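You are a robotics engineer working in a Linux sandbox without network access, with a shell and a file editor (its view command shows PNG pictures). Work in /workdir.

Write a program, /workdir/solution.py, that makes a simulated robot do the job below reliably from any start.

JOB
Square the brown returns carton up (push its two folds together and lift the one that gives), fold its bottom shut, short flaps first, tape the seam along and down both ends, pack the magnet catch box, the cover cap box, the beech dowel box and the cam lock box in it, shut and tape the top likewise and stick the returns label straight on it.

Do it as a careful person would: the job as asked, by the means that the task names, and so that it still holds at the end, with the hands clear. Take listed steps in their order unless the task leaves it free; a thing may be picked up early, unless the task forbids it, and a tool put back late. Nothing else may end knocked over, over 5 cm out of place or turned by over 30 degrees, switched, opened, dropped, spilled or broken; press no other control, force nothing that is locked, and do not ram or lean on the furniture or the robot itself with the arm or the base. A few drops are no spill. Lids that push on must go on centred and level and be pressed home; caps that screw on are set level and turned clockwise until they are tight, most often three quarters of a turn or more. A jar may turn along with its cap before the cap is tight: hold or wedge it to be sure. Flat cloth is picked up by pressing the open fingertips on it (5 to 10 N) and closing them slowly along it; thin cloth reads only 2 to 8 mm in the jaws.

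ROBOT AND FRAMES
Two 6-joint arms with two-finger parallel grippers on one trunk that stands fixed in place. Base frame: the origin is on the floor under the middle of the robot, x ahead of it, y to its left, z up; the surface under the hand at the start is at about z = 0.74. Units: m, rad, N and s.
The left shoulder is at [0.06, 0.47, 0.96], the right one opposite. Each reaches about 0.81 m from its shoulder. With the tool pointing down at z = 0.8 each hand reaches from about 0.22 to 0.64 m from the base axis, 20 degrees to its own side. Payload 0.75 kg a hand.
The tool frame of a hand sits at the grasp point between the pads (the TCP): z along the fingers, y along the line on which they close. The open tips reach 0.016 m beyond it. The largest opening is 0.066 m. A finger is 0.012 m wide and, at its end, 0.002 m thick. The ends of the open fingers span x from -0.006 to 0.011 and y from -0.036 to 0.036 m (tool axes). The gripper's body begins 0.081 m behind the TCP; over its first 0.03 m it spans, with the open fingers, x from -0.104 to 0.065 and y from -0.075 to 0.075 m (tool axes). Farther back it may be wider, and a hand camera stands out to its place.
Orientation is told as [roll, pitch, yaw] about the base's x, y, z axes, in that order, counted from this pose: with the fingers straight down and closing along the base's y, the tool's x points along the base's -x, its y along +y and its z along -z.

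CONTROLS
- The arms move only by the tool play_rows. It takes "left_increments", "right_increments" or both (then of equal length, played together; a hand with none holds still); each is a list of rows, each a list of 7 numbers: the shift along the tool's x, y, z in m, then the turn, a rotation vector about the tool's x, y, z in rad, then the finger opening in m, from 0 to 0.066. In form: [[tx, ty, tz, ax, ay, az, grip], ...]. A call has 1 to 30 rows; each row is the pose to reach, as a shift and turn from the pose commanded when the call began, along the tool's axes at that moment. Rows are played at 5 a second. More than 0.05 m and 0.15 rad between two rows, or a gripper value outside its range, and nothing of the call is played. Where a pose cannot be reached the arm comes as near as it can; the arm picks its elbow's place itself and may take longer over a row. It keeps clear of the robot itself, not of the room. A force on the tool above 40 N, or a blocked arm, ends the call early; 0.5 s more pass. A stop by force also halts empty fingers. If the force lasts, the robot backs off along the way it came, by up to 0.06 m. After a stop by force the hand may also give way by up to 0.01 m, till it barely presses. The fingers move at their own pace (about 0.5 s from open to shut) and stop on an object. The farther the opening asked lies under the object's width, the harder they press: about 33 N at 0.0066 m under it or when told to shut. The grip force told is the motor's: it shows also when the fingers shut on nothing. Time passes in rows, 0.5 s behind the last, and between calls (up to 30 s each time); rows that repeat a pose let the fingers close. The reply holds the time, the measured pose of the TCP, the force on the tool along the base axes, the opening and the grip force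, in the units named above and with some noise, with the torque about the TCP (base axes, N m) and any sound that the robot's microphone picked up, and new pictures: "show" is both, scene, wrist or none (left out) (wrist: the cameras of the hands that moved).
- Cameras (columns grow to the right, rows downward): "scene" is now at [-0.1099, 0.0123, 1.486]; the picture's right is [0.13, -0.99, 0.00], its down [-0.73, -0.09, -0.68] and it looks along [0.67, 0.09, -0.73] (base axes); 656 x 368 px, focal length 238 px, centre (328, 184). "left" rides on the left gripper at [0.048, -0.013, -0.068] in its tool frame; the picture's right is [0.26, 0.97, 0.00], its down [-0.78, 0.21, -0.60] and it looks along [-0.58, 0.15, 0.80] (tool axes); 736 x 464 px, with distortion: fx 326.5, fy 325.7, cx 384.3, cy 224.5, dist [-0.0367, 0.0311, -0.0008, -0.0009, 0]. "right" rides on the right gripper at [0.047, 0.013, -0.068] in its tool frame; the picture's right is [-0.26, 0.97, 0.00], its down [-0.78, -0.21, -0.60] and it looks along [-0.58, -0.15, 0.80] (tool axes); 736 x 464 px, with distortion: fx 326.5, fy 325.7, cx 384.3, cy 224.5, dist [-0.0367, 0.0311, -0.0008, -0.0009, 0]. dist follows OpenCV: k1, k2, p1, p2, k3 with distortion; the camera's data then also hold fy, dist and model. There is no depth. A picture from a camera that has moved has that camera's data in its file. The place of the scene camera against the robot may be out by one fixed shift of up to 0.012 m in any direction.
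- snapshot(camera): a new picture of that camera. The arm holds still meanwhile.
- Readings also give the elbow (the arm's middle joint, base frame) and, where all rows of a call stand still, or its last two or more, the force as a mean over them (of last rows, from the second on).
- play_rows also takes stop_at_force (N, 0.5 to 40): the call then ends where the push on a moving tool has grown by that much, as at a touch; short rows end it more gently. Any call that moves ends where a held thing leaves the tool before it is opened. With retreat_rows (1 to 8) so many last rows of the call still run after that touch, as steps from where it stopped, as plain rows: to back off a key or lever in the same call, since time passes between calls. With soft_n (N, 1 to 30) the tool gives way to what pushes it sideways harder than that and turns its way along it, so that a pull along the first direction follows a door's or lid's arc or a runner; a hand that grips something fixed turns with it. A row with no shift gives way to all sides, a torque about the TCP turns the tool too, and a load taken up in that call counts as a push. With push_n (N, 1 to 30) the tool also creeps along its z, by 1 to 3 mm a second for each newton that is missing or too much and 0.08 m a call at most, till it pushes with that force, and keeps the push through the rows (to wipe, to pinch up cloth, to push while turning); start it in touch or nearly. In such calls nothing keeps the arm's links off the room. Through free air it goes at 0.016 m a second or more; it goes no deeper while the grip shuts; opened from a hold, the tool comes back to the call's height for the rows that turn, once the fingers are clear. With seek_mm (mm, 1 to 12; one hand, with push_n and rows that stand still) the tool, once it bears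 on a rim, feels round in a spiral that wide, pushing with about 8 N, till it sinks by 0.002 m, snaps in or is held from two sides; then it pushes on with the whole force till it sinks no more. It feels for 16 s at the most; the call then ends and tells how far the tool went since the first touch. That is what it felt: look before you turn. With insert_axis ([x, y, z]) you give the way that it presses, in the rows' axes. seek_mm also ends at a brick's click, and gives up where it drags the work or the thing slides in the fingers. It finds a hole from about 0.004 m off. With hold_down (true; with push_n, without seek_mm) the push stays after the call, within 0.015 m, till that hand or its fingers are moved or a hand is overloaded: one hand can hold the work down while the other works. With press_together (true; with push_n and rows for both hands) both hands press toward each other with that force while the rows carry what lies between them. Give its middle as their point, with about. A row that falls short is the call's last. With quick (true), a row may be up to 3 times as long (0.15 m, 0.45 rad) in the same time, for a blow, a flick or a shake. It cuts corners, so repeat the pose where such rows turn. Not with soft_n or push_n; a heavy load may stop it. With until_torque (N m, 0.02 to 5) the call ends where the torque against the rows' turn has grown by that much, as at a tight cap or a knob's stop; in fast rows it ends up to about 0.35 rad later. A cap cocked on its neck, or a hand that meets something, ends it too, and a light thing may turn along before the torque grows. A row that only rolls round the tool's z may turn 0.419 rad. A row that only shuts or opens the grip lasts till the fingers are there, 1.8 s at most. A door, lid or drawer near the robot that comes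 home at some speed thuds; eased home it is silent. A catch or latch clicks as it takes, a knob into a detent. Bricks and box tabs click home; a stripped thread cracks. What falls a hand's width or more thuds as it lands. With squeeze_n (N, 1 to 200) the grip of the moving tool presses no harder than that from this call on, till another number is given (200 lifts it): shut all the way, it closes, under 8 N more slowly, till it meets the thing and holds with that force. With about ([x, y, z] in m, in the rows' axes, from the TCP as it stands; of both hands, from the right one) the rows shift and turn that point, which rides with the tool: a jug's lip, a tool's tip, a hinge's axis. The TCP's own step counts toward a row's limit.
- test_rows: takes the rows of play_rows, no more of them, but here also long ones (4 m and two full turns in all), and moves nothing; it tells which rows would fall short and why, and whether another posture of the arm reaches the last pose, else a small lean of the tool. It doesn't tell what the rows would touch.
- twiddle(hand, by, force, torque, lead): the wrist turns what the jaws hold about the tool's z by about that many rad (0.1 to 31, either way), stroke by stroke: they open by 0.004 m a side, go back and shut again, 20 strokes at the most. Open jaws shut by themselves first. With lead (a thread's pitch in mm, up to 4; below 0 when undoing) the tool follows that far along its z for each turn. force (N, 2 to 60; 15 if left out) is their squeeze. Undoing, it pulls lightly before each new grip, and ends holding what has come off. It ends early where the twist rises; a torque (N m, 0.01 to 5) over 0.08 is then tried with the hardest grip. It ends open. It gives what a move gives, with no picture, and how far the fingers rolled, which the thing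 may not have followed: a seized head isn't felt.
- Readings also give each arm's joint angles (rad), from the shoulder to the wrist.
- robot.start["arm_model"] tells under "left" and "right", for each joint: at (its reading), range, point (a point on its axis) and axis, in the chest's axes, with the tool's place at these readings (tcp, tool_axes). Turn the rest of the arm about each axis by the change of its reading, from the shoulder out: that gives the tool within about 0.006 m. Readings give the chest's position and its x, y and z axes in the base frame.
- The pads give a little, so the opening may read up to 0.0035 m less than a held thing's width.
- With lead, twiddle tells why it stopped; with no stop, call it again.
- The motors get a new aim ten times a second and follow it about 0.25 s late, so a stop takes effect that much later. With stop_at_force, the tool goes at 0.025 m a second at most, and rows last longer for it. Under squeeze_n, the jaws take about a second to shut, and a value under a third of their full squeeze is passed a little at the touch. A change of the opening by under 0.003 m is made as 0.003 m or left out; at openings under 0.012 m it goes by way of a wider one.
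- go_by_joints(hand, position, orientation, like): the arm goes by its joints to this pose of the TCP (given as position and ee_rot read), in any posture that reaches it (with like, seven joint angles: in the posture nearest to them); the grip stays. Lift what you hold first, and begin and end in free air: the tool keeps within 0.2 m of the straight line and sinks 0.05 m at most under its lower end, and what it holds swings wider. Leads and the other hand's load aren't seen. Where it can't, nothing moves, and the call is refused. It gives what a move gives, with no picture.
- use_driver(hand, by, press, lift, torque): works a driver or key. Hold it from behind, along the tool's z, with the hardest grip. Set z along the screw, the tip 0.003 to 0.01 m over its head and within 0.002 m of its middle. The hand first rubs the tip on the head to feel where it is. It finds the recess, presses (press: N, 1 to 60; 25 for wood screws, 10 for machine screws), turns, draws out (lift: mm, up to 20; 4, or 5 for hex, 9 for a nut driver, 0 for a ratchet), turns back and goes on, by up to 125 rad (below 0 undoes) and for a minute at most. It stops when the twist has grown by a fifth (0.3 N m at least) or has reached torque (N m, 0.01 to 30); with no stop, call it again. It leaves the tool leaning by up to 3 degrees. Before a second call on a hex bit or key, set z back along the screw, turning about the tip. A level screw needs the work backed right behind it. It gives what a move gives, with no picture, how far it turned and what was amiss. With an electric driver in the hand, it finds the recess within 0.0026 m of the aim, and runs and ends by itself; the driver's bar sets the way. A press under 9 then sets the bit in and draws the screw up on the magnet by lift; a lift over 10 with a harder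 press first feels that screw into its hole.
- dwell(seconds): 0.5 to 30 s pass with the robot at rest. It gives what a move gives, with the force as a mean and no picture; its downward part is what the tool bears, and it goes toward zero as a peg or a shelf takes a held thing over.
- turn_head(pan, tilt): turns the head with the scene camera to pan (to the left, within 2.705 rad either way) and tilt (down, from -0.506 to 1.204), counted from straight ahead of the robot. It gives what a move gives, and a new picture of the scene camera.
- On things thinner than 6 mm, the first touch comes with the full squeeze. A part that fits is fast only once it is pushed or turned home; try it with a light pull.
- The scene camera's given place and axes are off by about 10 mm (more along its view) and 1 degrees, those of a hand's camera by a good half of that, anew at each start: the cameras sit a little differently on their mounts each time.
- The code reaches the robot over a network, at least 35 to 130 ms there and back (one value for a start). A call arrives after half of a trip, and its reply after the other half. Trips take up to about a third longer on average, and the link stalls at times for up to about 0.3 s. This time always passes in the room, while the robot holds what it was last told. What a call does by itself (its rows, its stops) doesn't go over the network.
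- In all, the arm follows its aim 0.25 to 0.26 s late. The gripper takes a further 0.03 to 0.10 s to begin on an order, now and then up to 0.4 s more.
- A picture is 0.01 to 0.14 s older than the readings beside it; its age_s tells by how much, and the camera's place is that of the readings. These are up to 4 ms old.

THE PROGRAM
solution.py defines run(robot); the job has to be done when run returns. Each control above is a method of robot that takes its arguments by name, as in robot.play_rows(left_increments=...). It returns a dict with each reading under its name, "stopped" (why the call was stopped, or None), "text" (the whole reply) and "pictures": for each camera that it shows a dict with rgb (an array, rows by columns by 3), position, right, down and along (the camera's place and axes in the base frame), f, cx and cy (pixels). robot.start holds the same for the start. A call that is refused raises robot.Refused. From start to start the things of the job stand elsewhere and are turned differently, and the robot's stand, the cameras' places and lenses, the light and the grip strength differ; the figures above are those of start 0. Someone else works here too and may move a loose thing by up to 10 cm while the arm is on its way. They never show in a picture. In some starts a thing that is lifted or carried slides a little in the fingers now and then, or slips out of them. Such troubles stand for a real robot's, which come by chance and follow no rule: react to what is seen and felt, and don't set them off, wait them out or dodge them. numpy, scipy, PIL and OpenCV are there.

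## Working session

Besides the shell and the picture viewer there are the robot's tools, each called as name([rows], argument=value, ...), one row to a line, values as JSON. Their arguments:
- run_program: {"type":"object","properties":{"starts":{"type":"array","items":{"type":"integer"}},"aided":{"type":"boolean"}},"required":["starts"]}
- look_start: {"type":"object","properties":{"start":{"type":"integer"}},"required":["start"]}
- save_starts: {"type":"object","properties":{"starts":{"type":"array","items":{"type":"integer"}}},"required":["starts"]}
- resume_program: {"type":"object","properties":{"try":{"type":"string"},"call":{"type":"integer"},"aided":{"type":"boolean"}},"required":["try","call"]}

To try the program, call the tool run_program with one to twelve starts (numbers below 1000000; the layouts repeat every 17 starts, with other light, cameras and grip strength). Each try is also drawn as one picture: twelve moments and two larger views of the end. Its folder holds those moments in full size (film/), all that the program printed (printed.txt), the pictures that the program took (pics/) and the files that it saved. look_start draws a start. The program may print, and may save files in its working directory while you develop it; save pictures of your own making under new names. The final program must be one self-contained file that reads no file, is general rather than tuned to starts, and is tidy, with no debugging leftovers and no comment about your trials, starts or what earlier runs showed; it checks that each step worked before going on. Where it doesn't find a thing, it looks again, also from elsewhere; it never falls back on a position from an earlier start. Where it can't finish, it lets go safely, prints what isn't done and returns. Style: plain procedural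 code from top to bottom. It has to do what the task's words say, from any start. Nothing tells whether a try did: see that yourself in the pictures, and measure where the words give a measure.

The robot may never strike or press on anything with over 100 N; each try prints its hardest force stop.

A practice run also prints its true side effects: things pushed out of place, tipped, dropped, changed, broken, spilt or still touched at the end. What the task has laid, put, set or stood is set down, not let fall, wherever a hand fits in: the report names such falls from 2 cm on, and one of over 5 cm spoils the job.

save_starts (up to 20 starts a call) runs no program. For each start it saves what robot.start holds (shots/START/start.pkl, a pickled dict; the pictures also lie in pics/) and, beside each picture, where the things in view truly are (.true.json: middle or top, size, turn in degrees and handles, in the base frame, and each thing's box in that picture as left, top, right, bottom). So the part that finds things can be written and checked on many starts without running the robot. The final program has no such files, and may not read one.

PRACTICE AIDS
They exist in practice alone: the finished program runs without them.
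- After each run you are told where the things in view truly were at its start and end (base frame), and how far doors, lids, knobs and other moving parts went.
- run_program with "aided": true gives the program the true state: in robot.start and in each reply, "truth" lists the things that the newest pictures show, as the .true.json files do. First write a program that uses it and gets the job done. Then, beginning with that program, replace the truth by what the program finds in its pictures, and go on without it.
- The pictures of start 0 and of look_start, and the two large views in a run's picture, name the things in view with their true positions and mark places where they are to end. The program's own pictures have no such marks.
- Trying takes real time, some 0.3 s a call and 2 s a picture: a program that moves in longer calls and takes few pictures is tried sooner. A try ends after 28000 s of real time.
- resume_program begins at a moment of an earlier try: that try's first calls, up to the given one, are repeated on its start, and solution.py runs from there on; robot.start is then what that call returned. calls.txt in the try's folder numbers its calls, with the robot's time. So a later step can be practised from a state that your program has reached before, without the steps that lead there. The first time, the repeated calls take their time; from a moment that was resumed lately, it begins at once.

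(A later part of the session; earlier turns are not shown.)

```bash
cd /workdir; cat src/b_see.py src/d_find.py
```

```text
# ---------------------------------------------------------------- pictures

def camera_pose(picture):
    left, _, right = np.linalg.svd(np.column_stack([picture["right"], picture["down"], picture["along"]]))
    return pose(picture["position"], left @ right)


def view_of(picture, camera):
    lens = np.array([[picture["f"], 0, picture["cx"]], [0, picture.get("fy", picture["f"]), picture["cy"]], [0, 0, 1.0]])
    return SimpleNamespace(rgb=np.asarray(picture["rgb"], np.float32), camera=camera, lens=lens,
                           distortion=np.array(picture.get("dist", np.zeros(5)), float))


def eye_in_tool(arm, error=None):
    return arm.mount @ nudge((arm.error if error is None else error)[9:])


def look(arm=None):
    """A new picture of the arm's hand camera, or of the scene camera."""
    name = arm.name if arm else "scene"
    picture = JOB.robot.snapshot(camera=name)["pictures"][name]
    if arm is None:
        view = view_of(picture, camera_pose(picture) @ JOB.head_error)
    else:
        read = postures_as_read(arm, camera_pose(picture) @ inverse(arm.mount))
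        view = view_of(picture, tool_at(arm, read) @ eye_in_tool(arm))
        view.q = read
    keep(view, name)  #D
    return view


def postures_as_read(arm, T):
    """The readings at which the motors tell pose T."""
    return posture_near(arm, pose(arm.error[6:9]) @ T, arm.q - arm.error[:6]) + arm.error[:6]


def project(view, points, camera=None):
    seen = put(inverse(view.camera if camera is None else camera), points)
    x, y = (seen[..., k] / np.maximum(seen[..., 2], 0.01) for k in (0, 1))
    k1, k2, p1, p2 = view.distortion[:4]
    r = np.minimum(x * x + y * y, 4.0)
    bulge = 1 + k1 * r + k2 * r * r
    flat = np.stack([x * bulge + 2 * p1 * x * y + p2 * (r + 2 * x * x), y * bulge + p1 * (r + 2 * y * y) + 2 * p2 * x * y], -1)
    return flat * np.diag(view.lens)[:2] + view.lens[:2, 2]


def sample(image, pixels):
    """The image's values at the pixels, not a number outside it."""
    return map_coordinates(image, [pixels[..., 1], pixels[..., 0]], order=1, cval=np.nan)


def from_above(view, image, centre, half, height, step):
    """The image as seen from above on a level plane: rows run along x and columns along y. Also gives the places."""
    along = [centre[k] + np.arange(-half[k], half[k] + step / 2, step) for k in (0, 1)]
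    places = np.stack([*np.meshgrid(*along, indexing="ij"), np.full((len(along[0]), len(along[1])), height)], -1)
    return sample(image, project(view, places)).astype(np.float32), places


def aiming(arm, eye, target, heading):
    """The tool's pose at which its camera looks from the eye at the target, with the picture's top toward a heading."""
    along = unit(np.subtract(target, eye))
    right = unit(np.cross(along, spin(Z, heading)[:3, 0]))
    return pose(eye, np.column_stack([right, np.cross(along, right), along])) @ inverse(eye_in_tool(arm))


def warmth(view):
    """Red less blue: high on card, negative on the blue table, near zero on the grey robot."""
    smooth = cv2.GaussianBlur(view.rgb, (0, 0), 0.7)
    return smooth[..., 0] - smooth[..., 2]


def hue(view):
    """The same as a ratio, which shade does not change: about 1 on card and 0 on the table."""
    smooth = cv2.GaussianBlur(view.rgb, (0, 0), 0.7)
    ratio = np.log((smooth[..., 0] + 12) / (smooth[..., 2] + 12))
    blue = ratio[(ratio < -0.12) & (smooth[..., 2] > 50)]
    return (ratio - (np.median(blue) if blue.size > 500 else -0.35)) / 0.95


def outline(segments, spacing):
    """Points along the segments, and a point a little farther on for each."""
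    points, ahead = [], []
    for start, end in np.asarray(segments, float):
        run = np.linspace(start, end, max(2, int(np.linalg.norm(end - start) / spacing)))
        points.append(run)
        ahead.append(run + 0.001 * unit(end - start))
    return np.concatenate(points), np.concatenate(ahead)


def normals_at(pixels, pixels_ahead):
    """Outward normals of an outline that runs anticlockwise as the camera sees it."""
    tangent = pixels_ahead - pixels
    tangent /= np.linalg.norm(tangent, axis=1, keepdims=True) + 1e-9
    return np.column_stack([-tangent[:, 1], tangent[:, 0]])


# ---------------------------------------------------------------- the flat carton, and calibration on it

# The flat carton's frame lies under the middle of its lower long wall, with x along the folds and y to the left.
FLAT_MIDDLE = vec(0.0, -0.075, 0.012)
FLAT_EDGES = [((-0.1265, -0.050, 0.014), (-0.1265, -0.250, 0.014)), ((0.1265, -0.250, 0.014), (0.1265, -0.050, 0.014)),
              ((-0.1253, 0.100, 0.0077), (-0.1253, -0.040, 0.0126)), ((0.1253, -0.040, 0.0126), (0.1253, 0.100, 0.0077)),
              ((0.120, 0.1025, 0.0076), (0.055, 0.1025, 0.0076)), ((-0.055, 0.1025, 0.0076), (-0.120, 0.1025, 0.0076)),
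              ((-0.120, -0.2524, 0.013), (-0.055, -0.2524, 0.013)), ((0.055, -0.2524, 0.013), (0.120, -0.2524, 0.013))]


def spot_flat_carton(view):
    """The flat carton's pose to a few millimetres, or None."""
    step = 0.004
    tone, places = from_above(view, hue(view), (0.44, -0.08), (0.34, 0.46), TABLE + 0.01, step)
    vote = np.nan_to_num((tone > 0.7) * 1.0 - (tone < 0.25)).astype(np.float32)
    grid = np.stack(np.meshgrid(*[np.arange(-60, 61) * step] * 2, indexing="ij"), -1)
    best = (0.0, None)
    for yaw in range(-60, 61, 2):
        beyond = np.max(np.abs(grid @ spin(Z, yaw)[:2, :2]) - (0.126, 0.178), axis=-1)
        inner, rim = (beyond < 0) & (beyond > -0.03), (beyond > 0) & (beyond < 0.012)
        kernel = 0.3 * (beyond < 0) / np.sum(beyond < 0) + 0.3 * inner / inner.sum() - 0.4 * rim / rim.sum()
        score = cv2.filter2D(vote, -1, kernel.astype(np.float32), borderType=cv2.BORDER_CONSTANT)
        if score.max() > best[0]:
            x, y, _ = places[np.unravel_index(score.argmax(), score.shape)]
            best = (score.max(), on_table(x, y, yaw) @ shift(y=-FLAT_MIDDLE[1]))
    log("flat score", round(float(best[0]), 2))  #D
    return best[1] if best[0] > 0.6 else None


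def card_edges(view, pixels, normals, reach, gap):
    """For each pixel the nearest way along its normal to where lit card ends and, within the gap, the table begins."""
    ways = np.arange(-reach - 3, reach + gap, 0.5)
    rays = pixels[:, None] + normals[:, None] * ways[:, None]
    warm, tone = sample(view.warmth, rays), sample(view.hue, rays)
    inside, count = 6, len(ways) - 6 - int(2 * gap)
    level = 0.45 * warm[:, :count]
    here, beyond = warm[:, inside:inside + count], warm[:, inside + 1:inside + 1 + count]
    table = np.lib.stride_tricks.sliding_window_view(tone < 0.25, int(2 * gap), axis=1).any(-1)[:, inside:inside + count]
    crossing = (here > level) & (beyond <= level) & (tone[:, :count] > 0.7) & (level > 12) & table
    with np.errstate(divide="ignore", invalid="ignore"):
        found = np.where(crossing, ways[inside:inside + count] + 0.5 * (here - level) / (here - beyond), np.inf)
    return found[np.arange(len(found)), np.abs(found).argmin(axis=1)]


def sight_flat_carton(view, flat, reach):
    """Fits the flat carton's outline. Gives the camera's pose in the carton's frame and its weights, or None."""
    view.warmth, view.hue = warmth(view), hue(view)
    points, ahead = outline(FLAT_EDGES, 0.005)
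    camera = inverse(flat) @ view.camera
    gap = max(4.0, 0.012 * view.lens[0, 0] / np.linalg.norm(camera[:3, 3] - FLAT_MIDDLE))
    for search in (reach, reach, reach / 2, reach / 4, 5, 3, 3):
        pixels = project(view, points, camera)
        normals = normals_at(pixels, project(view, ahead, camera))
        ways = card_edges(view, pixels, normals, search, gap)
        good = np.isfinite(ways)
        if good.sum() < 50:
            return None

        def misfit(twist):
            moved = project(view, points[good], camera @ nudge(twist)) - pixels[good]
            return np.sum(moved * normals[good], axis=1) - ways[good]

        change, weights = solve(misfit, np.repeat((0.03, 0.15), 3), search / 7)
        left_over = np.median(np.abs(misfit(change)))
        camera = camera @ nudge(change)
    log("   sight", good.sum(), left_over.round(2))  #D
    if left_over > 0.5:
        return None
    spread = np.linalg.inv(weights) * 0.6 ** 2 + np.diag(np.repeat((0.0004, 0.0008), 3) ** 2)
    return camera, np.linalg.cholesky(np.linalg.inv(spread)).T


# Ahead, to the arm's own side, above the table, and the heading of the picture's top.
CALIBRATION_EYES = [(-0.10, 0.16, 0.30, 150), (0.04, 0.22, 0.27, 90), (0.10, 0.10, 0.30, 30), (-0.02, 0.04, 0.36, -20),
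                    (-0.14, 0.00, 0.27, -100), (-0.08, 0.14, 0.36, -150), (-0.16, 0.02, 0.28, 170),
                    (0.00, 0.10, 0.28, 110), (-0.06, 0.26, 0.26, -60), (-0.12, 0.20, 0.33, 40)]
ERROR_SIZES = np.r_[np.radians([0.6, 0.3, 0.3, 1.5, 2.0, 1.5]), [0.003] * 3, [0.006] * 3, np.radians([0.5] * 3)]


def fit_errors(sights, head_sight, head, flat):
    """Sets both arms' errors and the scene camera's from the sights. Gives the carton's pose and each sight's misfit."""
    def unpack(x):
        return {"left": x[:15], "right": x[15:30]}, nudge(x[30:36]), flat @ shift(x[36], x[37]) @ nudge((0, 0, 0, 0, 0, x[38]))

    def misfits(x):
        errors, head_error, carton = unpack(x)
        cameras = [tool_at(arm, q, errors[arm.name]) @ eye_in_tool(arm, errors[arm.name]) for arm, q, _ in sights]
        seen = [sight for _, _, sight in sights] + [head_sight]
        return np.array([weights @ twist_of(inverse(carton @ found) @ camera)
                         for camera, (found, weights) in zip(cameras + [head @ head_error], seen)])

    sizes = np.r_[ERROR_SIZES, ERROR_SIZES, [0.01] * 3, [0.015] * 3, 0.1, 0.1, 0.5]
    x = solve(lambda x: misfits(x).ravel(), sizes, 15.0, rounds=3)[0]
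    errors, JOB.head_error, carton = unpack(x)
    for arm in ARMS:
        arm.error = errors[arm.name]
        arm.pose, arm.goal = tool_at(arm, arm.q), tool_at(arm, arm.aim)
    return carton, np.linalg.norm(misfits(x), axis=1)[:-1]


def find_flat_carton():
    """Looks with the scene camera. Gives the view, the carton's pose and the sight of it."""
    for _ in range(3):
        view = look()
        flat = spot_flat_carton(view)
        sight = None if flat is None else sight_flat_carton(view, flat, 8)
        if sight:
            return view, flat, sight
        JOB.robot.dwell(seconds=1.0)
    raise Trouble("the flat carton is not to be seen")


def calibrate():
    """Finds the arms' and cameras' errors from views of the flat carton, and with them the carton's pose."""
    for _ in range(3):
        JOB.head_error = np.eye(4)
        before, flat, head_sight = find_flat_carton()
        middle, sights = put(flat, FLAT_MIDDLE), []
        for arm in ARMS:
            for ahead, aside, up, heading in CALIBRATION_EYES:
                eye = middle + vec(ahead, aside * arm.side, up)
                for _ in range(4):
                    room, posture = best_posture(arm, [aiming(arm, eye, middle, heading * arm.side)])
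                    if room > 0.15:
                        swing(arm, tool_at(arm, posture), posture)
                        view = look(arm)
                        sight = sight_flat_carton(view, flat, 44)
                        sights += [(arm, view.q, sight)] if sight else []
                        break
                    eye[:2] += 0.05 * unit(arm.shoulder[:2] - eye[:2])
            park(arm)
        after = sight_flat_carton(look(), flat, 8)
        if not after or np.linalg.norm(put(inverse(after[0]), FLAT_MIDDLE) - put(inverse(head_sight[0]), FLAT_MIDDLE)) > 0.006:
            continue
        carton, misfit = fit_errors(sights, head_sight, before.camera, flat)
        log("misfit", misfit.round(1))  #D
        sights = [sight for sight, size in zip(sights, misfit) if size < 8]
        if all(sum(sight[0] is arm for sight in sights) >= 5 for arm in ARMS):
            JOB.flat = fit_errors(sights, head_sight, before.camera, flat)[0] if len(sights) < len(misfit) else carton
            return
    raise Trouble("the cameras could not be calibrated on the flat carton")


def begin(robot):
    JOB.robot, JOB.head_error = robot, np.eye(4)
    take(robot.start)
    for arm in ARMS:
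        rest_where_it_is(arm)
        arm.mount = inverse(arm.pose) @ camera_pose(robot.start["pictures"][arm.name])
    take(robot.turn_head(pan=0.0, tilt=0.95))
    park(LEFT, RIGHT)



# ---------------------------------------------------------------- fitting outlines

def drops(image, pixels, normals, reach, least):
    """For each pixel the way along its normal to the best drop of the image within reach, near ones preferred."""
    step = max(0.5, reach / 24)
    ways = np.arange(-reach - 3 * step, reach + 3.5 * step, step)
    profile = sample(image, pixels[:, None] + normals[:, None] * ways[:, None])
    drop = np.nan_to_num(profile[:, :-4] - profile[:, 4:])
    before, here, after, ways = drop[:, :-2], drop[:, 1:-1], drop[:, 2:], ways[3:-3]
    worth = np.where((here >= before) & (here > after) & (here > least), here / (1 + (1.5 * ways / reach) ** 2), 0)
    best = np.arange(len(pixels)), worth.argmax(axis=1)
    peak = 0.5 * (after - before)[best] / np.maximum((2 * here - before - after)[best], 1e-6)
    return np.where(worth[best] > 0, ways[best[1]] + step * peak, np.nan)


def fit_outline(view, image, outline_at, sizes, reaches, least, sides_at=None):
    """Fits the unknowns of an outline to where the image drops. Gives them and the share of the outline that fits.

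    sides_at may tell for each point on which side the outside lies, or with 0 that it does not show.
    """
    x, share = np.zeros(len(sizes)), 0.0
    for reach in reaches:
        points, ahead = outline_at(x)
        sides = sides_at(x) if sides_at else np.ones(len(points))
        pixels = project(view, points)
        normals = normals_at(pixels, project(view, ahead)) * sides[:, None]
        shown = np.flatnonzero((sides != 0) & np.isfinite(sample(image, pixels)))
        ways = drops(image, pixels[shown], normals[shown], reach, least)
        good, ways = shown[np.isfinite(ways)], ways[np.isfinite(ways)]
        if len(good) < 12:
            return x, 0.0

        def misfit(unknowns):
            return np.sum((project(view, outline_at(unknowns)[0][good]) - pixels[good]) * normals[good], axis=1) - ways

        x = solve(misfit, sizes, reach / 5, guess=x)[0]
        share = np.sum(np.abs(misfit(x)) < 0.4 * reach) / len(shown)
    return x, share


def first_hit(origin, rays, blocks):
    """How far along each ray the first of the blocks lies, in lengths of the ray."""
    nearest = np.full(len(rays), np.inf)
    for frame, half in blocks:
        start, along = put(frame, origin), rays @ frame[:3, :3].T + 1e-12
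        ends = (np.stack([-half, half])[:, None] - start) / along
        enter, leave = ends.min(axis=0).max(axis=1), ends.max(axis=0).min(axis=1)
        nearest = np.where((enter < leave) & (leave > 0), np.minimum(nearest, enter), nearest)
    return nearest


def block_edges(blocks, spacing):
    """Points along the edges of the blocks, and a point a little farther on for each."""
    found = [np.array(outline([(corner, corner + 2 * half * axis) for axis in np.eye(3) if half @ axis > spacing
                               for corner in corners(-half, half) if corner @ axis < 0], spacing)) for _, half in blocks]
    return lambda moved: np.concatenate([put(inverse(frame), each) for (frame, _), each in zip(moved, found)], axis=1)


def silhouette_sides(view, points, ahead, blocks, hiding):
    """For points on the edges of blocks, on which side the camera sees past all of them, or 0."""
    eye = view.camera[:3, 3]
    aside = np.cross(ahead - points, points - eye)
    aside *= 0.0004 / np.linalg.norm(aside, axis=1, keepdims=True)
    left, right = (np.isinf(first_hit(eye, points + way * aside - eye, blocks)) for way in (1, -1))
    return (1.0 * right - left) * (first_hit(eye, points - eye, hiding) > 1)


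def robot_blocks():
    """What of the robot may hide things from the scene camera."""
    return [PLATFORM] + [each for arm in ARMS for each in arm_blocks(arm) + [
        block(arm.pose, (-0.02, -arm.width / 2 - 0.02, -0.08), (0.02, arm.width / 2 + 0.02, TIP))]]


def rectangle(low, high, z=0.0):
    ring = [(low[0], low[1], z), (high[0], low[1], z), (high[0], high[1], z), (low[0], high[1], z)]
    return list(zip(ring, ring[1:] + ring[:1]))


def fit_rigid(view, image, frame, segments, sizes, reach, least):
    """Fits the pose of a frame that carries an outline, looking so far for it. Gives the pose and the share that fits."""
    points, ahead = outline(segments, 0.003)
    first = reach * view.lens[0, 0] / np.linalg.norm(put(frame, points.mean(axis=0)) - view.camera[:3, 3])
    x, share = fit_outline(view, image, lambda x: put(frame @ nudge(x), np.array([points, ahead])), np.array(sizes),
                           np.geomspace(max(first, 3), 3, 5), least)
    return frame @ nudge(x), share


def spot(view, parts, centre, half, height, step, yaws, count=1):
    """The scores and poses of the best matches of a level pattern. Each part is an image and a test for its area."""
    tops = [from_above(view, image.astype(np.float32), centre, (half, half), height, step) for image, _ in parts]
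    grid, places = np.stack(np.meshgrid(*[np.arange(-60, 61) * step] * 2, indexing="ij"), -1), tops[0][1]
    scores = []
    for yaw in yaws:
        areas = [inside(*np.moveaxis(grid @ spin(Z, yaw)[:2, :2], -1, 0)).astype(np.float32) for _, inside in parts]
        scores.append(np.prod([np.maximum(cv2.filter2D(np.nan_to_num(top), -1, area / area.sum(), borderType=cv2.BORDER_CONSTANT), 0)
                               for (top, _), area in zip(tops, areas)], axis=0))
    scores, found = np.array(scores), []
    for _ in range(count):
        turn, *place = np.unravel_index(scores.argmax(), scores.shape)
        found.append((scores.max() ** (1 / len(parts)), pose(places[tuple(place)]) @ spin(Z, yaws[turn])))
        scores[:, np.linalg.norm(places - places[tuple(place)], axis=-1) < 0.042] = 0
    return found


def within(half, outer=None):
    """The test for a rectangle about the origin, or for the band between it and a margin outside it."""
    def test(u, v):
        beyond = np.maximum(np.abs(u) - half[0], np.abs(v) - half[1])
        return beyond < 0 if outer is None else (beyond > 0) & (beyond < outer)
    return test


def look_at(arm, target, distance_off, attempt=0):
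    """Looks down at a target between the open fingers, from another side at each attempt."""
    bearing = math.degrees(math.atan2(*(target - arm.shoulder)[1::-1]))
    views = [[aiming(arm, target - distance_off * (spin(Z, bearing + side) @ spin(Y, 90 - slant))[:3, 0], target, bearing + 180 + turn)]
             for slant in (8, 20, 35) for side in (0, 50, -50)[attempt % 3:] for turn in (side, side + 180)]
    plan, posture = choose(arm, views, obstacles(), "look at a thing")
    arm.grip = OPEN
    swing(arm, plan[0], posture)
    return look(arm)


def close_in(arm, thing, hold, sight, stops):
    """Takes the hand to its hold on a thing by way of stops, at each of which it finds the thing anew.

    The hold and the stops are given in the thing's frame. Gives the thing's pose, or None if it has gone.
    """
    for stop in stops:
        move(arm, thing @ stop, speed=0.08)
        thing = sight(look(arm), thing)
        if thing is None:
            return None
    move(arm, thing @ stops[-1], thing @ hold, speed=0.05)
    settle(arm)
    return thing
```

```bash
cd /workdir; cat src/e_fold.py src/f_flaps.py
```

```text
# ---------------------------------------------------------------- the carton

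# A stand is a frame on the table under the carton's middle, with x along its length, toward the left hand.
LENGTH, WIDTH, CARD, FLAP = 0.21, 0.15, 0.004, 0.076
LONG_WALL, SHORT_WALL = 0.101, 0.094
END, TOP = LENGTH / 2 + CARD, CARD / 2
UPRIGHT, LYING, UPSIDE_DOWN = 0, 90, 180
SEAM_HEADING = 135


def middle_height(roll):
    """The height of the carton's middle as it rests on the table, rolled about its length from upright."""
    up, across = math.cos(math.radians(roll)), abs(math.sin(math.radians(roll)))
    return across * (WIDTH / 2 + CARD) + abs(up) * (LONG_WALL / 2 + (CARD / 2 if up > 0 else FLAP))


def carton_at(stand, roll, lift=0.0):
    return stand @ shift(z=middle_height(roll) + lift) @ spin(X, roll)


def carton_blocks(frame, skew, flaps):
    """The walls and flaps about the carton's middle.

    flaps has a row of angles for the top and one for the bottom: the two long flaps, then the two short ones.
    """
    blocks = []
    for wall, side in enumerate((-1, 1, -1, 1)):
        if wall < 2:
            face, span, height = spin(Z, -skew) @ shift(y=side * WIDTH / 2) @ spin(Z, skew + 90 * side), LENGTH, LONG_WALL
        else:
            face, span, height = shift(side * LENGTH / 2) @ spin(Z, 90 - 90 * side - skew), WIDTH, SHORT_WALL
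        blocks.append(block(frame @ face, (0, -span / 2, -height / 2), (CARD, span / 2, height / 2)))
        for end, angle in zip((0, 180), flaps[:, wall]):
            hinge = frame @ face @ spin(X, end) @ shift(CARD / 2, 0, height / 2) @ spin(Y, -angle)
            blocks.append(block(hinge, (-CARD / 2, 0.002 - span / 2, 0), (CARD / 2, span / 2 - 0.002, FLAP)))
    return blocks


def carton_points(roll, skew=0.0, flaps=None):
    """Points on the edges of the walls and flaps, in the frame of the stand."""
    blocks = carton_blocks(carton_at(np.eye(4), roll), skew, JOB.flaps if flaps is None else flaps)
    return block_edges(blocks, 0.03)(blocks)[0]


def note_carton(stand, roll):
    JOB.stand, JOB.roll, points = stand, roll % 360, carton_points(roll)
    JOB.blocks["carton"] = [block(stand, points.min(axis=0), points.max(axis=0))]


def upper_flaps():
    """The angles of the flaps that are uppermost; writing to them changes what is known of the carton."""
    return JOB.flaps[int(JOB.roll == UPSIDE_DOWN)]


def spot_carton(view):
    """The stand, to a centimetre, near the known one at which the carton's outline best parts card from the rest."""
    vote, best = np.clip(4 * (hue(view) - 0.6), -1, 1), (-math.inf, None)
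    moves = corners((-0.14, -0.14, 0), (0.14, 0.14, 0), 29)[::29]
    for turn in range(-48, 49, 8):
        stand = JOB.stand @ spin(Z, turn)
        blocks = carton_blocks(carton_at(stand, JOB.roll), JOB.skew, JOB.flaps)
        points, ahead = block_edges(blocks, 0.012)(blocks)
        sides = silhouette_sides(view, points, ahead, blocks, [])
        normals = (normals_at(project(view, points), project(view, ahead)) * sides[:, None])[sides != 0]
        pixels = project(view, points[sides != 0] + moves[:, None])
        score = np.nan_to_num(sample(vote, pixels - 3 * normals) - sample(vote, pixels + 3 * normals)).mean(axis=1)
        score -= 0.5 * np.linalg.norm(moves, axis=1) + 0.002 * abs(turn)
        best = max(best, (score.max(), pose(moves[score.argmax()]) @ stand), key=lambda each: each[0])
    return best[1]


def sight_carton(view, stand, loose):
    """Fits the carton's stand, skew and flaps. Gives them and the share of the outline that fits."""
    def unpack(x):
        return stand @ shift(x[0], x[1]) @ spin(Z, x[2]), JOB.skew + x[3], JOB.flaps + x[4:].reshape(2, 4)

    def blocks_at(x):
        moved, skew, flaps = unpack(x)
        return carton_blocks(carton_at(moved, JOB.roll), skew, flaps)

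    play = np.full((2, 4), 0.5)
    play[int(JOB.roll == UPSIDE_DOWN)] = loose
    edges, hiding = block_edges(blocks_at(np.zeros(12)), 0.006), robot_blocks()
    x, share = fit_outline(view, warmth(view), lambda x: edges(blocks_at(x)), np.r_[0.02, 0.02, 10, 2, play.ravel()],
                           (8, 6, 4, 2.5, 2), 10, lambda x: silhouette_sides(view, *edges(blocks_at(x)), blocks_at(x), hiding))
    return *unpack(x), share


def see_carton(loose=1.0):
    """Finds the carton anew, and its upper flaps within about so many degrees. Gives how far it had moved."""
    for _ in range(3):
        view = look()
        stand, skew, flaps, share = sight_carton(view, spot_carton(view), loose)
        compare_carton(stand, skew, flaps, share)  #D
        if share > 0.5:
            moved = np.abs(put(stand, (END * X, -END * X)) - put(JOB.stand, (END * X, -END * X))).max()
            JOB.skew, JOB.flaps = skew, flaps
            note_carton(stand, JOB.roll)
            return moved
        take(JOB.robot.dwell(seconds=1.0))
    raise Trouble("the carton is not to be seen as it should stand")


def front_corner(point, heading, lean):
    """The leaning fingers' pose with the leading corners of their tips at a point."""
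    return fingers(point, heading, lean) @ shift(x=0.006)


def break_open(flat, squeeze):
    """Pushes the flat carton's two folds together and lifts the right one, which gives."""
    def left(gap, height):
        return flat @ front_corner((0, LENGTH / 2 + gap, 0.005 + height), -90, 25)

    def right(gap, height):
        return flat @ front_corner((-0.015, -LENGTH / 2 - WIDTH - gap, 0.006 + height), 90, 30)

    inward = flat[:3, 1]
    LEFT.grip, RIGHT.grip = OPEN, 0.015
    swing(LEFT, left(0.015, 0.08))
    swing(RIGHT, right(0.015, 0.08))
    glide((LEFT, [left(0.008, 0.03), left(0.006, 0)]), (RIGHT, [right(0.010, 0.03), right(0.006, 0)]), speed=0.06)
    glide((LEFT, [left(0, 0)], -3 * Z), (RIGHT, [right(0, 0)], -3 * Z), speed=0.02)
    glide((LEFT, [left(0, 0)] * 4, -4 * Z - 10 * inward), (RIGHT, [right(0, 0)] * 4, -3 * Z + 10 * inward))
    glide((LEFT, [left(0, 0)] * 3), (RIGHT, [right(0, 0.011)] * 3, 10 * inward), speed=0.03)
    glide((LEFT, [left(0, 0)] * 3, -5 * Z - squeeze * inward), (RIGHT, [right(0, 0.011)] * 3, squeeze * inward))
    glide((LEFT, [left(0, 0)]), (RIGHT, [right(-0.005, 0.045)]), speed=0.02)


def fold_grips(flat, angle, tilt, left_lean, right_lean):
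    """Both hands' poses at the folds, with the carton opened to an angle and tilted up on its lower right edge."""
    edge = vec(0, -LENGTH / 2, CARD + 0.003)
    left = edge + LENGTH * spin(X, tilt)[:3, 1] + 0.002 * Z
    right = edge - WIDTH * spin(X, tilt - angle)[:3, 1] - 0.015 * X
    return flat @ front_corner(left, -90, left_lean), flat @ front_corner(right, 90, right_lean)


# The opening angle, the tilt, the two hands' leans, the part of the way to the work place, and the squeeze.
SQUARING = [(18, 0, 25, 30, 0, 19), (35, 0.5, 25, 30, 0.05, 11), (60, 1, 30, 30, 0.55, 6), (85, 1, 42, 30, 1, 4),
            (105, 15, 50, 35, 1, 3), (137, 42, 60, 40, 1, 3.5), (105, 12, 50, 35, 1, 1.5), (90, 0, 44, 30, 1, 0)]


def square_up():
    """Opens the carton and presses it well past square, so that it springs back square."""
    flat = JOB.flat
    break_open(flat, 19)
    goal = on_table(*JOB.place, 10)
    for before, after in zip(SQUARING, SQUARING[1:]):
        grips = [fold_grips(blend(flat, goal, key[4]), *key[:4]) for key in np.linspace(before, after, 5)[1:]]
        along = after[5] * unit(put(grips[-1][0], TIP * Z) - put(grips[-1][1], TIP * Z))
        glide((LEFT, [grip[0] for grip in grips], -along), (RIGHT, [grip[1] for grip in grips], along), speed=0.06)
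        if after[0] > 130:
            peek("over")  #D
            take(JOB.robot.dwell(seconds=5))
        if after[0] > 89: peek("phi%d" % after[0])  #D
    away = [shift(*(0.02 * arm.side * goal[:3, 1] + 0.01 * Z)) @ arm.goal for arm in ARMS]
    glide(*((arm, [T]) for arm, T in zip(ARMS, away)), speed=0.05)
    glide((LEFT, [shift(y=0.03, z=0.15) @ away[0]]), (RIGHT, [raised(away[1], 0.06)]), speed=0.2)
    JOB.stand, JOB.roll = goal @ spin(Z, 90), LYING


def clasp(arm, spot, bearing, twirl):
    """The open fingertips flat on the short wall at the arm's end, the hand tilted a little toward a bearing."""
    return (pose(arm.side * END * X + spot) @ spin(X, bearing) @ spin(Z, 90 + 90 * arm.side) @ shift(-0.0007)
            @ fingers((0, 0, 0), 0, 83, twirl))


def cage(arm, diagonal, roll, lean, twirl):
    """The open fingers astride an upright corner at the arm's end."""
    upright = spin(X, -roll) @ spin(Z, 90 - 90 * arm.side)
    corner = upright @ shift(END, diagonal * (WIDTH / 2 + CARD), 0.025) @ spin(Z, 45 * diagonal)
    return corner @ fingers((0.006 * math.cos(math.radians(lean)) - OPEN / 2, 0, 0), 180, lean, twirl)


def both(plans, part, squeeze=0.0, along=X, speed=0.08):
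    """Takes both hands through a part of their plans, pressing toward each other."""
    glide(*((arm, plan[part], -squeeze * arm.side * along) for arm, plan in zip(ARMS, plans)), speed=speed)


def plan_carrying(way, grips, outward, leeway_out):
    """Plans for both hands to come in along the outward line, take the carton through a list of poses, and leave."""
    found = []
    for arm in ARMS:
        out, options = pose(arm.side * leeway_out * outward), []
        for grip in grips(arm):
            options.append([way[0] @ out @ grip, *(carton @ grip for carton in way), way[-1] @ out @ grip,
                            raised(way[-1] @ out @ grip, 0.01)])
        found.append(best_plan(arm, options, obstacles("carton")))
    return min(each[0] for each in found), [each[1] for each in found], [each[2] for each in found]


def plan_turn(start, first_roll, goal, last_roll):
    """A quarter turn about the carton's length, held between the hands by its short walls."""
    way = [carton_at(blend(start, goal, part), first_roll + (last_roll - first_roll) * part, 0.015)
           for part in np.linspace(0, 1, 9)]
    way = [carton_at(start, first_roll), *way, carton_at(goal, last_roll, 0.003)]
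    up = sum(spin(X, -roll)[:3, 2] for roll in (first_roll, last_roll))
    spot = up * (0, 0.033, 0.036 if up[2] > 0 else 0.005)
    return plan_carrying(way, lambda arm: [clasp(arm, spot, offset - (first_roll + last_roll) / 2, twirl)
                                           for offset in (45, -45, 30, -30) for twirl in (0, 180)], X, 0.022)


def plan_slide(start, goal, roll):
    """A slide on the table, with the hands astride opposite corners."""
    way = [carton_at(blend(start, goal, part), roll) for part in np.linspace(0, 1, 7)]
    return max((plan_carrying(way, lambda arm: [cage(arm, diagonal, roll, lean, 0) for lean in (55, 47, 40, 62)],
                              spin(X, -roll)[:3, :3] @ unit((1, diagonal, 0)), 0.025) for diagonal in (-1, 1)),
               key=lambda each: each[0])


def take_places(planned, grip, what):
    """Brings both hands down to the beginnings of their plans."""
    score, plans, starts = planned
    log("   places", what, round(score, 2))  #D
    if score <= 0:
        raise Trouble(f"the arms find no way to {what}")
    for arm, plan, posture in zip(ARMS, plans, starts):
        arm.grip = grip
        swing(arm, plan[0], posture)
    return plans


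def carry(planned, squeeze, what):
    plans = take_places(planned, OPEN, what)
    first, last = (unit(plans[0][k][:3, 3] - plans[0][k + step][:3, 3]) for k, step in ((0, 1), (-2, -1)))
    both(plans, slice(1, 2), speed=0.04)
    both([[plan[1]] * 3 for plan in plans], slice(None), squeeze, first)
    peek("clasp")  #D
    both(plans, slice(2, -3), squeeze, last)
    both(plans, slice(-3, -2), squeeze, last, 0.03)
    peek("moved")  #D
    both([[plan[-3]] * 3 for plan in plans], slice(None))
    both(plans, slice(-2, None), speed=0.06)


def turn_carton(stand, roll):
    carry(plan_turn(JOB.stand, JOB.roll, stand, roll), 8, "turn the carton")
    note_carton(stand, roll)


def slide_carton(stand):
    carry(plan_slide(JOB.stand, stand, JOB.roll), 4, "slide the carton")
    note_carton(stand, JOB.roll)


# ---------------------------------------------------------------- the flaps

LONG, SHORT = slice(0, 2), slice(2, 4)


def rim(stand=None, roll=None):
    """The frame amid the hinges of the long flaps that are uppermost."""
    stand, roll = (JOB.stand, JOB.roll) if stand is None else (stand, roll)
    return stand @ shift(z=middle_height(roll) + LONG_WALL / 2)


def long_hinge(top, side):
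    """The frame of a long flap's hinge, with x outward and z up."""
    return top @ spin(Z, 90 * side) @ shift(x=(WIDTH + CARD) / 2)


def short_hinge(top, side):
    return top @ spin(Z, 90 - 90 * side) @ shift((LENGTH + CARD) / 2, 0, (SHORT_WALL - LONG_WALL) / 2)


def on_flap(hinge, angle, radius, skew, lean, roll, gap=0.0):
    """The fingertips on the outer face of a flap that is folded in by an angle."""
    return hinge @ fingers(put(spin(Y, -angle), (CARD + gap, 0, radius)), 180 + skew, lean, roll)


def plan_pair(options_for):
    """The best plans for both hands, the right one clear of the left."""
    found, blocks = [], obstacles("carton")
    for arm in ARMS:
        found.append(best_plan(arm, options_for(arm), blocks))
        blocks = blocks + [each for T in (found[0][1] or [])[4:-4:3] for each in hand_blocks(T)]
    return min(each[0] for each in found), [each[1] for each in found], [each[2] for each in found]


def there_and_back(first, way, lift):
    """A plan that leads to a way and along it, comes back by four poses, and rises from there."""
    return [first, *way, *way[-2:-6:-1], raised(way[-5], lift)]


def plan_spreading(top):
    def option(arm, lean, skew):
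        way = [on_flap(long_hinge(top, -arm.side), angle, 0.05, skew, lean, 0, -0.012) for angle in range(18, -79, -12)]
        return there_and_back(raised(way[0], 0.05), way, 0.05)
    return plan_pair(lambda arm: [option(arm, *each) for each in ((30, 90), (30, 110), (40, 90), (30, 70))])


def plan_short_folds(top):
    def option(arm, roll):
        hinge = short_hinge(top, arm.side)
        way = [on_flap(hinge, angle, 0.045, 0, np.interp(angle, (90, 135, 180), (20, 10, -5)), roll)
               for angle in np.linspace(0, 165, 9)]
        return there_and_back(on_flap(hinge, 0, 0.05, 0, 20, roll, 0.022), way, 0.085)
    return plan_pair(lambda arm: [option(arm, roll) for roll in (90, -90)])


def plan_long_folds(top, first):
    """Plans to fold in the long flaps, which stand at the first angle."""
    def option(arm, *stance):
        hinge = long_hinge(top, -arm.side)
        way = [on_flap(hinge, angle, np.interp(angle, (-30, 0), (0.055, 0.04)), *stance)
               for angle in (*np.linspace(first, 30, 4), 45, 60, 75, 90, 108)]
        return there_and_back(on_flap(hinge, first, 0.06, *stance, 0.032), way, 0.04)
    return plan_pair(lambda arm: [option(arm, skew, lean, roll) for lean in (40, 50) for skew in (30, 0, -30, 45, -45)
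                                  for roll in (180, 90, -90)])


def bend_flaps(planned, what, which, angle):
    """Takes both hands through their plans, letting the creases set halfway, and looks for the flaps near an angle."""
    plans = take_places(planned, 0.0, what)
    both(plans, slice(1, -5), speed=0.04)
    peek("bent")  #D
    take(JOB.robot.dwell(seconds=5))
    both(plans, slice(-5, None), speed=0.06)
    upper_flaps()[which] = angle
    note_carton(JOB.stand, JOB.roll)
    park(LEFT, RIGHT)
    see_carton(12)


def spread_long_flaps():
    """Bends the long flaps outward, so that the hand fits in between them."""
    bend_flaps(plan_spreading(rim()), "spread the flaps", LONG, -33)


def fold_short_flaps():
    """Folds the short flaps well past level, so that they spring back to level."""
    bend_flaps(plan_short_folds(rim()), "fold the short flaps", SHORT, 90)


def fold_long_flaps():
    bend_flaps(plan_long_folds(rim(), upper_flaps()[LONG].min()), "fold the long flaps", LONG, 52)
```

```bash
cd /workdir; cat src/g_tape.py src/h_pack.py
```

```text
# ---------------------------------------------------------------- taping

# The gun's frame lies amid its roller, with x along the handle toward the nose and y toward the blade and the roll.
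ROLLER = 0.012
GUN_LOW, GUN_HIGH = vec(-0.295, -0.012, -0.029), vec(0.012, 0.118, 0.029)
GUN_MASS, GUN_MIDDLE, GUN_HANDLE = 0.24, vec(-0.1, 0.05, 0), vec(-0.182, 0.037, 0)
GUN_GRIP = fingers(GUN_HANDLE - 0.008 * Z, 0, -3, 180)
ON_END, ON_TOP, DOWN_END = END + ROLLER, TOP + ROLLER, -0.048

# The roller's place along and above the seam, and how far the nose is swung forward from straight down.
GUN_WAY = [(-0.145, 0.04, 10), (-0.14, DOWN_END, 15), (-ON_END, DOWN_END, 15), (-ON_END, 0, 10), (-0.11, 0.02, 20),
           (-0.045, ON_TOP, 15), (0, ON_TOP, -10), (0.07, ON_TOP, -10), (0.095, ON_TOP, -42), (0.13, ON_TOP, -57),
           (ON_END, DOWN_END, -57), (ON_END, DOWN_END, -30), (0.16, -0.03, -30), (0.16, 0.04, -30)]


def gun_at(x, z, nose, top=None, hold=None):
    """The tool's pose with the roller at a place over the seam, and the gun's nose swung forward from straight down."""
    top, hold = (rim(), JOB.hold) if top is None else (top, hold)
    return top @ pose((x, 0, z), np.column_stack([-Z, -X, Y])) @ spin(Z, -nose) @ hold


def plan_taping(top, hold=GUN_GRIP):
    return merit(RIGHT, [gun_at(*each, top, hold) for each in GUN_WAY], obstacles("carton", "gun"))


def plan_end_hold(top):
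    """The left hand's open fingers on both long flaps, at the end where the tape stops."""
    return best_plan(LEFT, [[top @ fingers((0.085, 0, z), 180, lean, 180) for z in (0.075, 0.004)] for lean in (6, 12, 0)],
                     obstacles("carton"))


def plan_side_hold(top):
    """The left hand's fingers on the far long flap, out of the gun's way."""
    return best_plan(LEFT, [[top @ fingers((0.05, -0.057, z), heading, 27, 180) for z in (0.045, 0.005)]
                            for heading in (110, 100, 120)], obstacles("carton"))


def hold_down(planned, force):
    score, plan, posture = planned
    if score <= 0:
        raise Trouble("the left arm finds no way to hold the carton down")
    LEFT.grip = OPEN
    swing(LEFT, plan[0], posture)
    move(LEFT, plan[1], speed=0.04)
    move(LEFT, *[plan[1]] * 3, push=-force * Z)


def let_up():
    move(LEFT, *[LEFT.goal] * 2, push=0 * Z)
    move(LEFT, raised(LEFT.goal, 0.04), speed=0.05)


def plan_gun_grip(gun):
    """The way down to the handle. The wrist cannot roll quite half round, which a slight cant makes up for."""
    grips = [gun @ pose(GUN_HANDLE) @ spin(X, cant) @ spin(Z, twist) @ pose(-GUN_HANDLE) @ GUN_GRIP
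             for twist in (0, 2, -2, 4, -4, 8, -8) for cant in (0, 2, -2, 3.5, -3.5)]
    for grip in grips:
        room, posture = best_posture(RIGHT, [raised(grip, z) for z in (0.06, 0.03, 0)])
        if room > 0.04:
            return grip, posture
    raise Trouble("the right arm finds no way to the tape gun's handle")


def carry_gun(hold):
    """Notes the tool's pose in the frame of the gun that it holds."""
    JOB.hold, gun = hold, inverse(hold)
    RIGHT.point, RIGHT.load = gun[:3, 3], (GUN_MASS, put(gun, GUN_MIDDLE))
    RIGHT.held = put(gun, corners(GUN_LOW, GUN_HIGH, 3))


def empty_hand(arm):
    arm.point, arm.load, arm.held = np.zeros(3), (0.0, np.zeros(3)), np.zeros((0, 3))


def take_gun():
    grip, posture = plan_gun_grip(JOB.gun)
    RIGHT.grip = 0.05
    swing(RIGHT, raised(grip, 0.06), posture)
    peek("over", RIGHT)  #D
    move(RIGHT, raised(grip, 0.03), grip, speed=0.06)
    settle(RIGHT)
    set_grip(RIGHT, 0.0, squeeze_n=200)
    peek("low", RIGHT)  #D
    JOB.blocks.pop("gun", None)
    carry_gun(GUN_GRIP)
    move(RIGHT, raised(grip, 0.03), speed=0.04)
    move(RIGHT, raised(grip, 0.06), speed=0.1)
    peek("up", RIGHT)  #D
    see_gun_in_hand()


def put_gun_back():
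    """Lays the gun down where it was taken from."""
    grip, posture = plan_gun_grip(JOB.gun)
    grip = grip @ inverse(GUN_GRIP) @ JOB.hold
    swing(RIGHT, raised(grip, 0.06), posture_near(RIGHT, raised(grip, 0.06), posture))
    move(RIGHT, raised(grip, 0.03), grip, speed=0.04)
    empty_hand(RIGHT)
    move(RIGHT, grip)
    set_grip(RIGHT, 0.05)
    move(RIGHT, raised(grip, 0.07))
    JOB.blocks["gun"] = [block(JOB.gun, GUN_LOW, GUN_HIGH)]
    park(RIGHT)


def heard(sound):
    """Whether the sound has been heard since the last time of asking."""
    was, JOB.heard = sound in JOB.heard, JOB.heard.replace(sound, "")
    return was


def roll_to(x, z, nose, press, ahead, slack):
    """Rolls on to a place, pressing on the carton, and pulling the harder the more the roller trails.

    Gives how far off that place the roller ends.
    """
    tape, top = JOB.tape, rim()
    goal = vec(x, 0, z) + tape.offset
    for _ in range(5):
        push = top[:3, :3] @ (press + tape.pull * ahead + tape.aside * Y)
        move(RIGHT, gun_at(goal[0], goal[2], nose), push=push, speed=0.04)
        off = put(inverse(top) @ RIGHT.pose, RIGHT.point) - goal
        log("  R", fmt(goal - tape.offset, 1000, 0), "off", fmt(off, 1000), "pull %.1f aside %.1f" % (tape.pull, tape.aside), "w%.1f" % (RIGHT.width * 1000), "e5 %.0f" % (1000 * (postures_as_read(RIGHT, RIGHT.sent) - RIGHT.q)[5]), JOB.heard[-10:])  #D
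        tape.pull = np.clip(tape.pull - 300 * (off @ ahead), -2, 8)
        tape.aside = np.clip(tape.aside - 250 * off[1], -5, 5)
        if off @ ahead > -slack:
            return off
    raise Trouble("the tape gun is stuck")


def anchor_tape():
    """Presses the tape's end on the first end wall, and rolls up until the tape is heard to come off the roll."""
    tape = JOB.tape
    for force in (4.5, 5.5, 6.5):
        tape.pull = 0.0
        roll_to(-ON_END - 0.005, DOWN_END, 15, 0 * X, -Z, 0.004)
        tape.pull = 0.0
        tape.offset[0] += roll_to(-ON_END, DOWN_END, 15, force * X, Z, 1.0)[0] - 0.002
        heard("rip")
        tape.pull = 1.0
        for z in (-0.034, -0.018):
            roll_to(-ON_END, z, 14, force * X, Z, 0.008)
        if heard("rip"):
            return
        roll_to(-ON_END - 0.005, -0.018, 15, 0 * X, Z, 1.0)
    raise Trouble("the tape does not stick to the carton")


def tape_onto_top():
    tape = JOB.tape
    roll_to(-ON_END, -0.002, 10, 4 * X, Z, 0.003)
    roll_to(0.002 - ON_END, 0.010, 15, 3.5 * X, Z, 0.003)
    roll_to(0.008 - ON_END, ON_TOP + 0.006, 20, 2.5 * X, Z, 0.002)
    tape.pull, tape.offset = 2.0, tape.offset / 2
    roll_to(-0.095, ON_TOP + 0.008, 20, 0 * Z, X, 0.005)
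    tape.offset[2] = roll_to(-0.092, ON_TOP + 0.003, 20, -7 * Z, X, 0.006)[2] + 0.003
    for x in (-0.07, -0.045):
        roll_to(x, ON_TOP, 15, -7 * Z, X, 0.006)


def tape_along_and_down():
    """The roller goes round the second edge without pressing, which would tip the carton."""
    tape = JOB.tape
    tape.pull = 0.5
    for x, nose, force in ((-0.02, -10, 6), (0.01, -10, 6), (0.04, -10, 6), (0.07, -10, 6), (0.09, -20, 5),
                           (0.095, -42, 4), (0.103, -48, 3)):
        roll_to(x, ON_TOP, nose, -force * Z, X, 0.008)
    roll_to(0.115, ON_TOP + 0.002, -55, 0 * Z, X, 0.004)
    roll_to(ON_END + 0.009, ON_TOP, -57, 0 * Z, X, 0.004)
    tape.pull, tape.offset = 0.3, np.zeros(3)
    roll_to(ON_END + 0.009, 0.0, -57, 0 * Z, -Z, 0.004)
    roll_to(ON_END + 0.007, -0.012, -57, 0 * Z, -Z, 0.004)
    for z in (-0.014, -0.03, DOWN_END):
        roll_to(ON_END, z, -57, -2.5 * X, -Z, 0.006)


def cut_tape():
    """Swings the blade into the tape."""
    heard("snap")
    for nose in (-50, -44, -38, -32, -26, -20):
        roll_to(ON_END, DOWN_END, nose, -2 * X, -Z, 0.02)
        if heard("snap"):
            move(RIGHT, gun_at(ON_END + 0.02, DOWN_END, nose), push=0 * Z, speed=0.03)
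            return move(RIGHT, *(gun_at(*each) for each in GUN_WAY[-2:]), speed=0.08)
    raise Trouble("the tape is not cut")


def tape_seam():
    """Holds the long flaps shut, and runs the tape up one end, along the seam and down the other end."""
    take_gun()
    hold_down(plan_end_hold(rim()), 10)
    upper_flaps()[:] = 90
    see_carton()
    score, posture = plan_taping(rim(), JOB.hold)
    log("   taping", round(score, 2))  #D
    if score <= 0:
        raise Trouble("the right arm finds no way along the seam")
    swing(RIGHT, gun_at(*GUN_WAY[0]), posture)
    see_gun_in_hand()
    move(RIGHT, gun_at(*GUN_WAY[0]), gun_at(*GUN_WAY[1]), speed=0.06)
    JOB.tape = SimpleNamespace(offset=np.zeros(3), pull=0.0, aside=0.0)
    anchor_tape()
    tape_onto_top()
    peek("top")  #D
    let_up()
    move(LEFT, shift(0.04, 0.1, 0.05) @ LEFT.goal)
    hold_down(plan_side_hold(rim()), 14)
    tape_along_and_down()
    peek("b")  #D
    cut_tape()
    let_up()
    park(LEFT)
    put_gun_back()
    see_carton(15)


# ---------------------------------------------------------------- packing

# A box's frame lies under its middle, with x along its length. On its top is a white sticker with a coloured count.
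BOX, STICKER, BOARD = vec(0.072, 0.048, 0.036), vec(0.0284, 0.0151), vec(0.2, 0.19, 0.009)
BOX_LOW, BOX_HIGH = BOX * (-0.5, -0.5, 0), BOX * (0.5, 0.5, 1)
BOX_GRIP = fingers((0, 0, BOX[2] - 0.012), 0, 18)
BOX_INKS = {"magnet catch box": (0.8, -0.33, -0.47), "cover cap box": (-0.7, 0.0, 0.7),
            "beech dowel box": (-0.5, 0.8, -0.3), "cam lock box": (0.6, 0.2, -0.8)}
FLOOR = 0.007

# The boxes lie two by two about the carton's middle, where the short flaps can swing down past them.
SLOTS = [(-1, -1), (1, -1), (-1, 1), (1, 1)]


def sight_box(view, box, sizes=(0.01, 0.01, 0.005, 0.004, 0.004, 0.2), reach=0.007, least=0.6):
    """Fits the sticker of a box. Gives the box's pose, or None."""
    top, share = fit_rigid(view, -hue(view), box @ shift(z=BOX[2]), rectangle(-STICKER, STICKER), sizes, reach, 0.1)
    log("    box", fmt(twist_of(inverse(box) @ top @ shift(z=-BOX[2])), 1000), "%.2f" % share)  #D
    return top @ shift(z=-BOX[2]) if share > least else None


def ink_of(view, box):
    """The colour of the print on a box's sticker, against its paper."""
    pixels = project(view, put(box, corners((*-0.85 * STICKER, BOX[2]), (*0.85 * STICKER, BOX[2]), 30)[::30]))
    tints = np.log(np.stack([np.nan_to_num(sample(view.rgb[..., k], pixels)) for k in range(3)], axis=1) + 12)
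    tints -= tints.mean(axis=1, keepdims=True)
    tints -= np.median(tints, axis=0)
    return unit(tints[np.argsort(np.linalg.norm(tints, axis=1))[-70:]].mean(axis=0))


def boxes_in(view, centre, half, height):
    """The boxes that show with their tops at about a height, each with the name that its print tells."""
    tone = hue(view)
    parts = [((tone > 0.12) & (tone < 0.62), within(STICKER)), (tone > 0.7, within(STICKER + 0.001, 0.006))]
    boxes = [sight_box(view, top @ shift(z=-BOX[2]), reach=0.004, least=0.8)
             for score, top in spot(view, parts, centre, half, height, 0.002, range(-90, 90, 6), 5) if score > 0.6]
    inks = [(ink_of(view, box), box) for box in boxes if box is not None]
    for ink, box in inks: log("    ink", fmt(ink, 1, 2), fmt(box[:3, 3], 1, 3))  #D
    return {max(BOX_INKS, key=lambda name: ink @ unit(BOX_INKS[name])): box for ink, box in inks}


def survey_boxes(names):
    """Finds the named boxes on and about the board."""
    for attempt in range(3):
        view = look_at(LEFT, put(JOB.board, 0.04 * Z), 0.36 + 0.04 * attempt, attempt)
        found = boxes_in(view, JOB.board[:2, 3], 0.22, TABLE + BOARD[2] + BOX[2])
        for name in set(names) & set(found):
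            JOB.boxes[name], JOB.blocks[name] = found[name], [block(found[name], BOX_LOW, BOX_HIGH)]
        names = [name for name in names if name not in found]
        if not names:
            return
    raise Trouble(f"the {names[0]} is not to be seen")


def way_into(stand, slot, tilt):
    """A box's poses from above the flaps to against a long wall, and down along it.

    It pushes the carton a little way, so that it is sure to lie against the wall: the two rows only just fit.
    """
    along, across = slot
    x, tilt = 0.027 * along, -along * tilt
    stops = [(0, 0.015, 0.195, 25), (0, 0.024, 0.11, 15), (0.3 * x, 0.028, 0.058, tilt), (x, 0.032, 0.054, tilt),
             (x, 0.046, 0.054, tilt), (x, 0.0455, 0.03, tilt), (x, 0.0455, FLOOR + 0.002, tilt)]
    return [stand @ shift(x, across * y, z) @ spin(Y, tilted) @ spin(Z, 90 * across) for x, y, z, tilted in stops]


def plan_packing(stand, slot, hold=BOX_GRIP):
    return best_plan(LEFT, [[box @ hold for box in way_into(stand, slot, tilt)] for tilt in (6, 3, 9, 0, 12)], FURNITURE)


def box_in_hand(hold):
    """The tool's pose in the frame of the box that it holds, or None."""
    view = look(LEFT)
    tool = view.camera @ inverse(eye_in_tool(LEFT))
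    box = sight_box(view, tool @ inverse(hold), (0.01, 0.002, 0.005, 0.02, 0.15, 0.03))
    return None if box is None or abs(LEFT.width - BOX[1]) > 0.005 else inverse(box) @ tool


def pick_box(name):
    """Gives the hold on the box, or None if it was not where it had been seen."""
    stops = [raised(BOX_GRIP, z) for z in (0.07, 0.03)]
    boxes = [JOB.boxes[name] @ spin(Z, turn) for turn in (0, 180)]
    plan, posture = choose(LEFT, [[box @ T for T in (*stops, BOX_GRIP)] for box in boxes], obstacles(), "the " + name)
    LEFT.grip = OPEN
    swing(LEFT, plan[0], posture)
    box = close_in(LEFT, plan[-1] @ inverse(BOX_GRIP), BOX_GRIP, sight_box, stops)
    if box is None:
        return None
    set_grip(LEFT, 0.0, squeeze_n=12)
    JOB.blocks.pop(name, None)
    LEFT.held, LEFT.load = put(inverse(BOX_GRIP), corners(BOX_LOW, BOX_HIGH)), (0.08, np.zeros(3))
    move(LEFT, raised(LEFT.goal, 0.06))
    return BOX_GRIP


def put_box(slot):
    see_carton()
    score, plan, posture = plan_packing(JOB.stand, slot)
    log("   packing", round(score, 2))  #D
    swing(LEFT, plan[0], posture)
    move(LEFT, *plan[1:3], speed=0.08)
    hold = box_in_hand(BOX_GRIP)
    plan = [T @ inverse(BOX_GRIP) @ hold for T in plan]
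    move(LEFT, plan[3], speed=0.04)
    settle(LEFT)
    move(LEFT, plan[4], speed=0.02)
    peek("wall")  #D
    move(LEFT, *plan[5:], speed=0.03)
    box_in_hand(hold)  #D
    set_grip(LEFT, BOX[1] + 0.004)
    empty_hand(LEFT)
    move(LEFT, plan[5], plan[3], speed=0.05)
    move(LEFT, *plan[2::-1])
```

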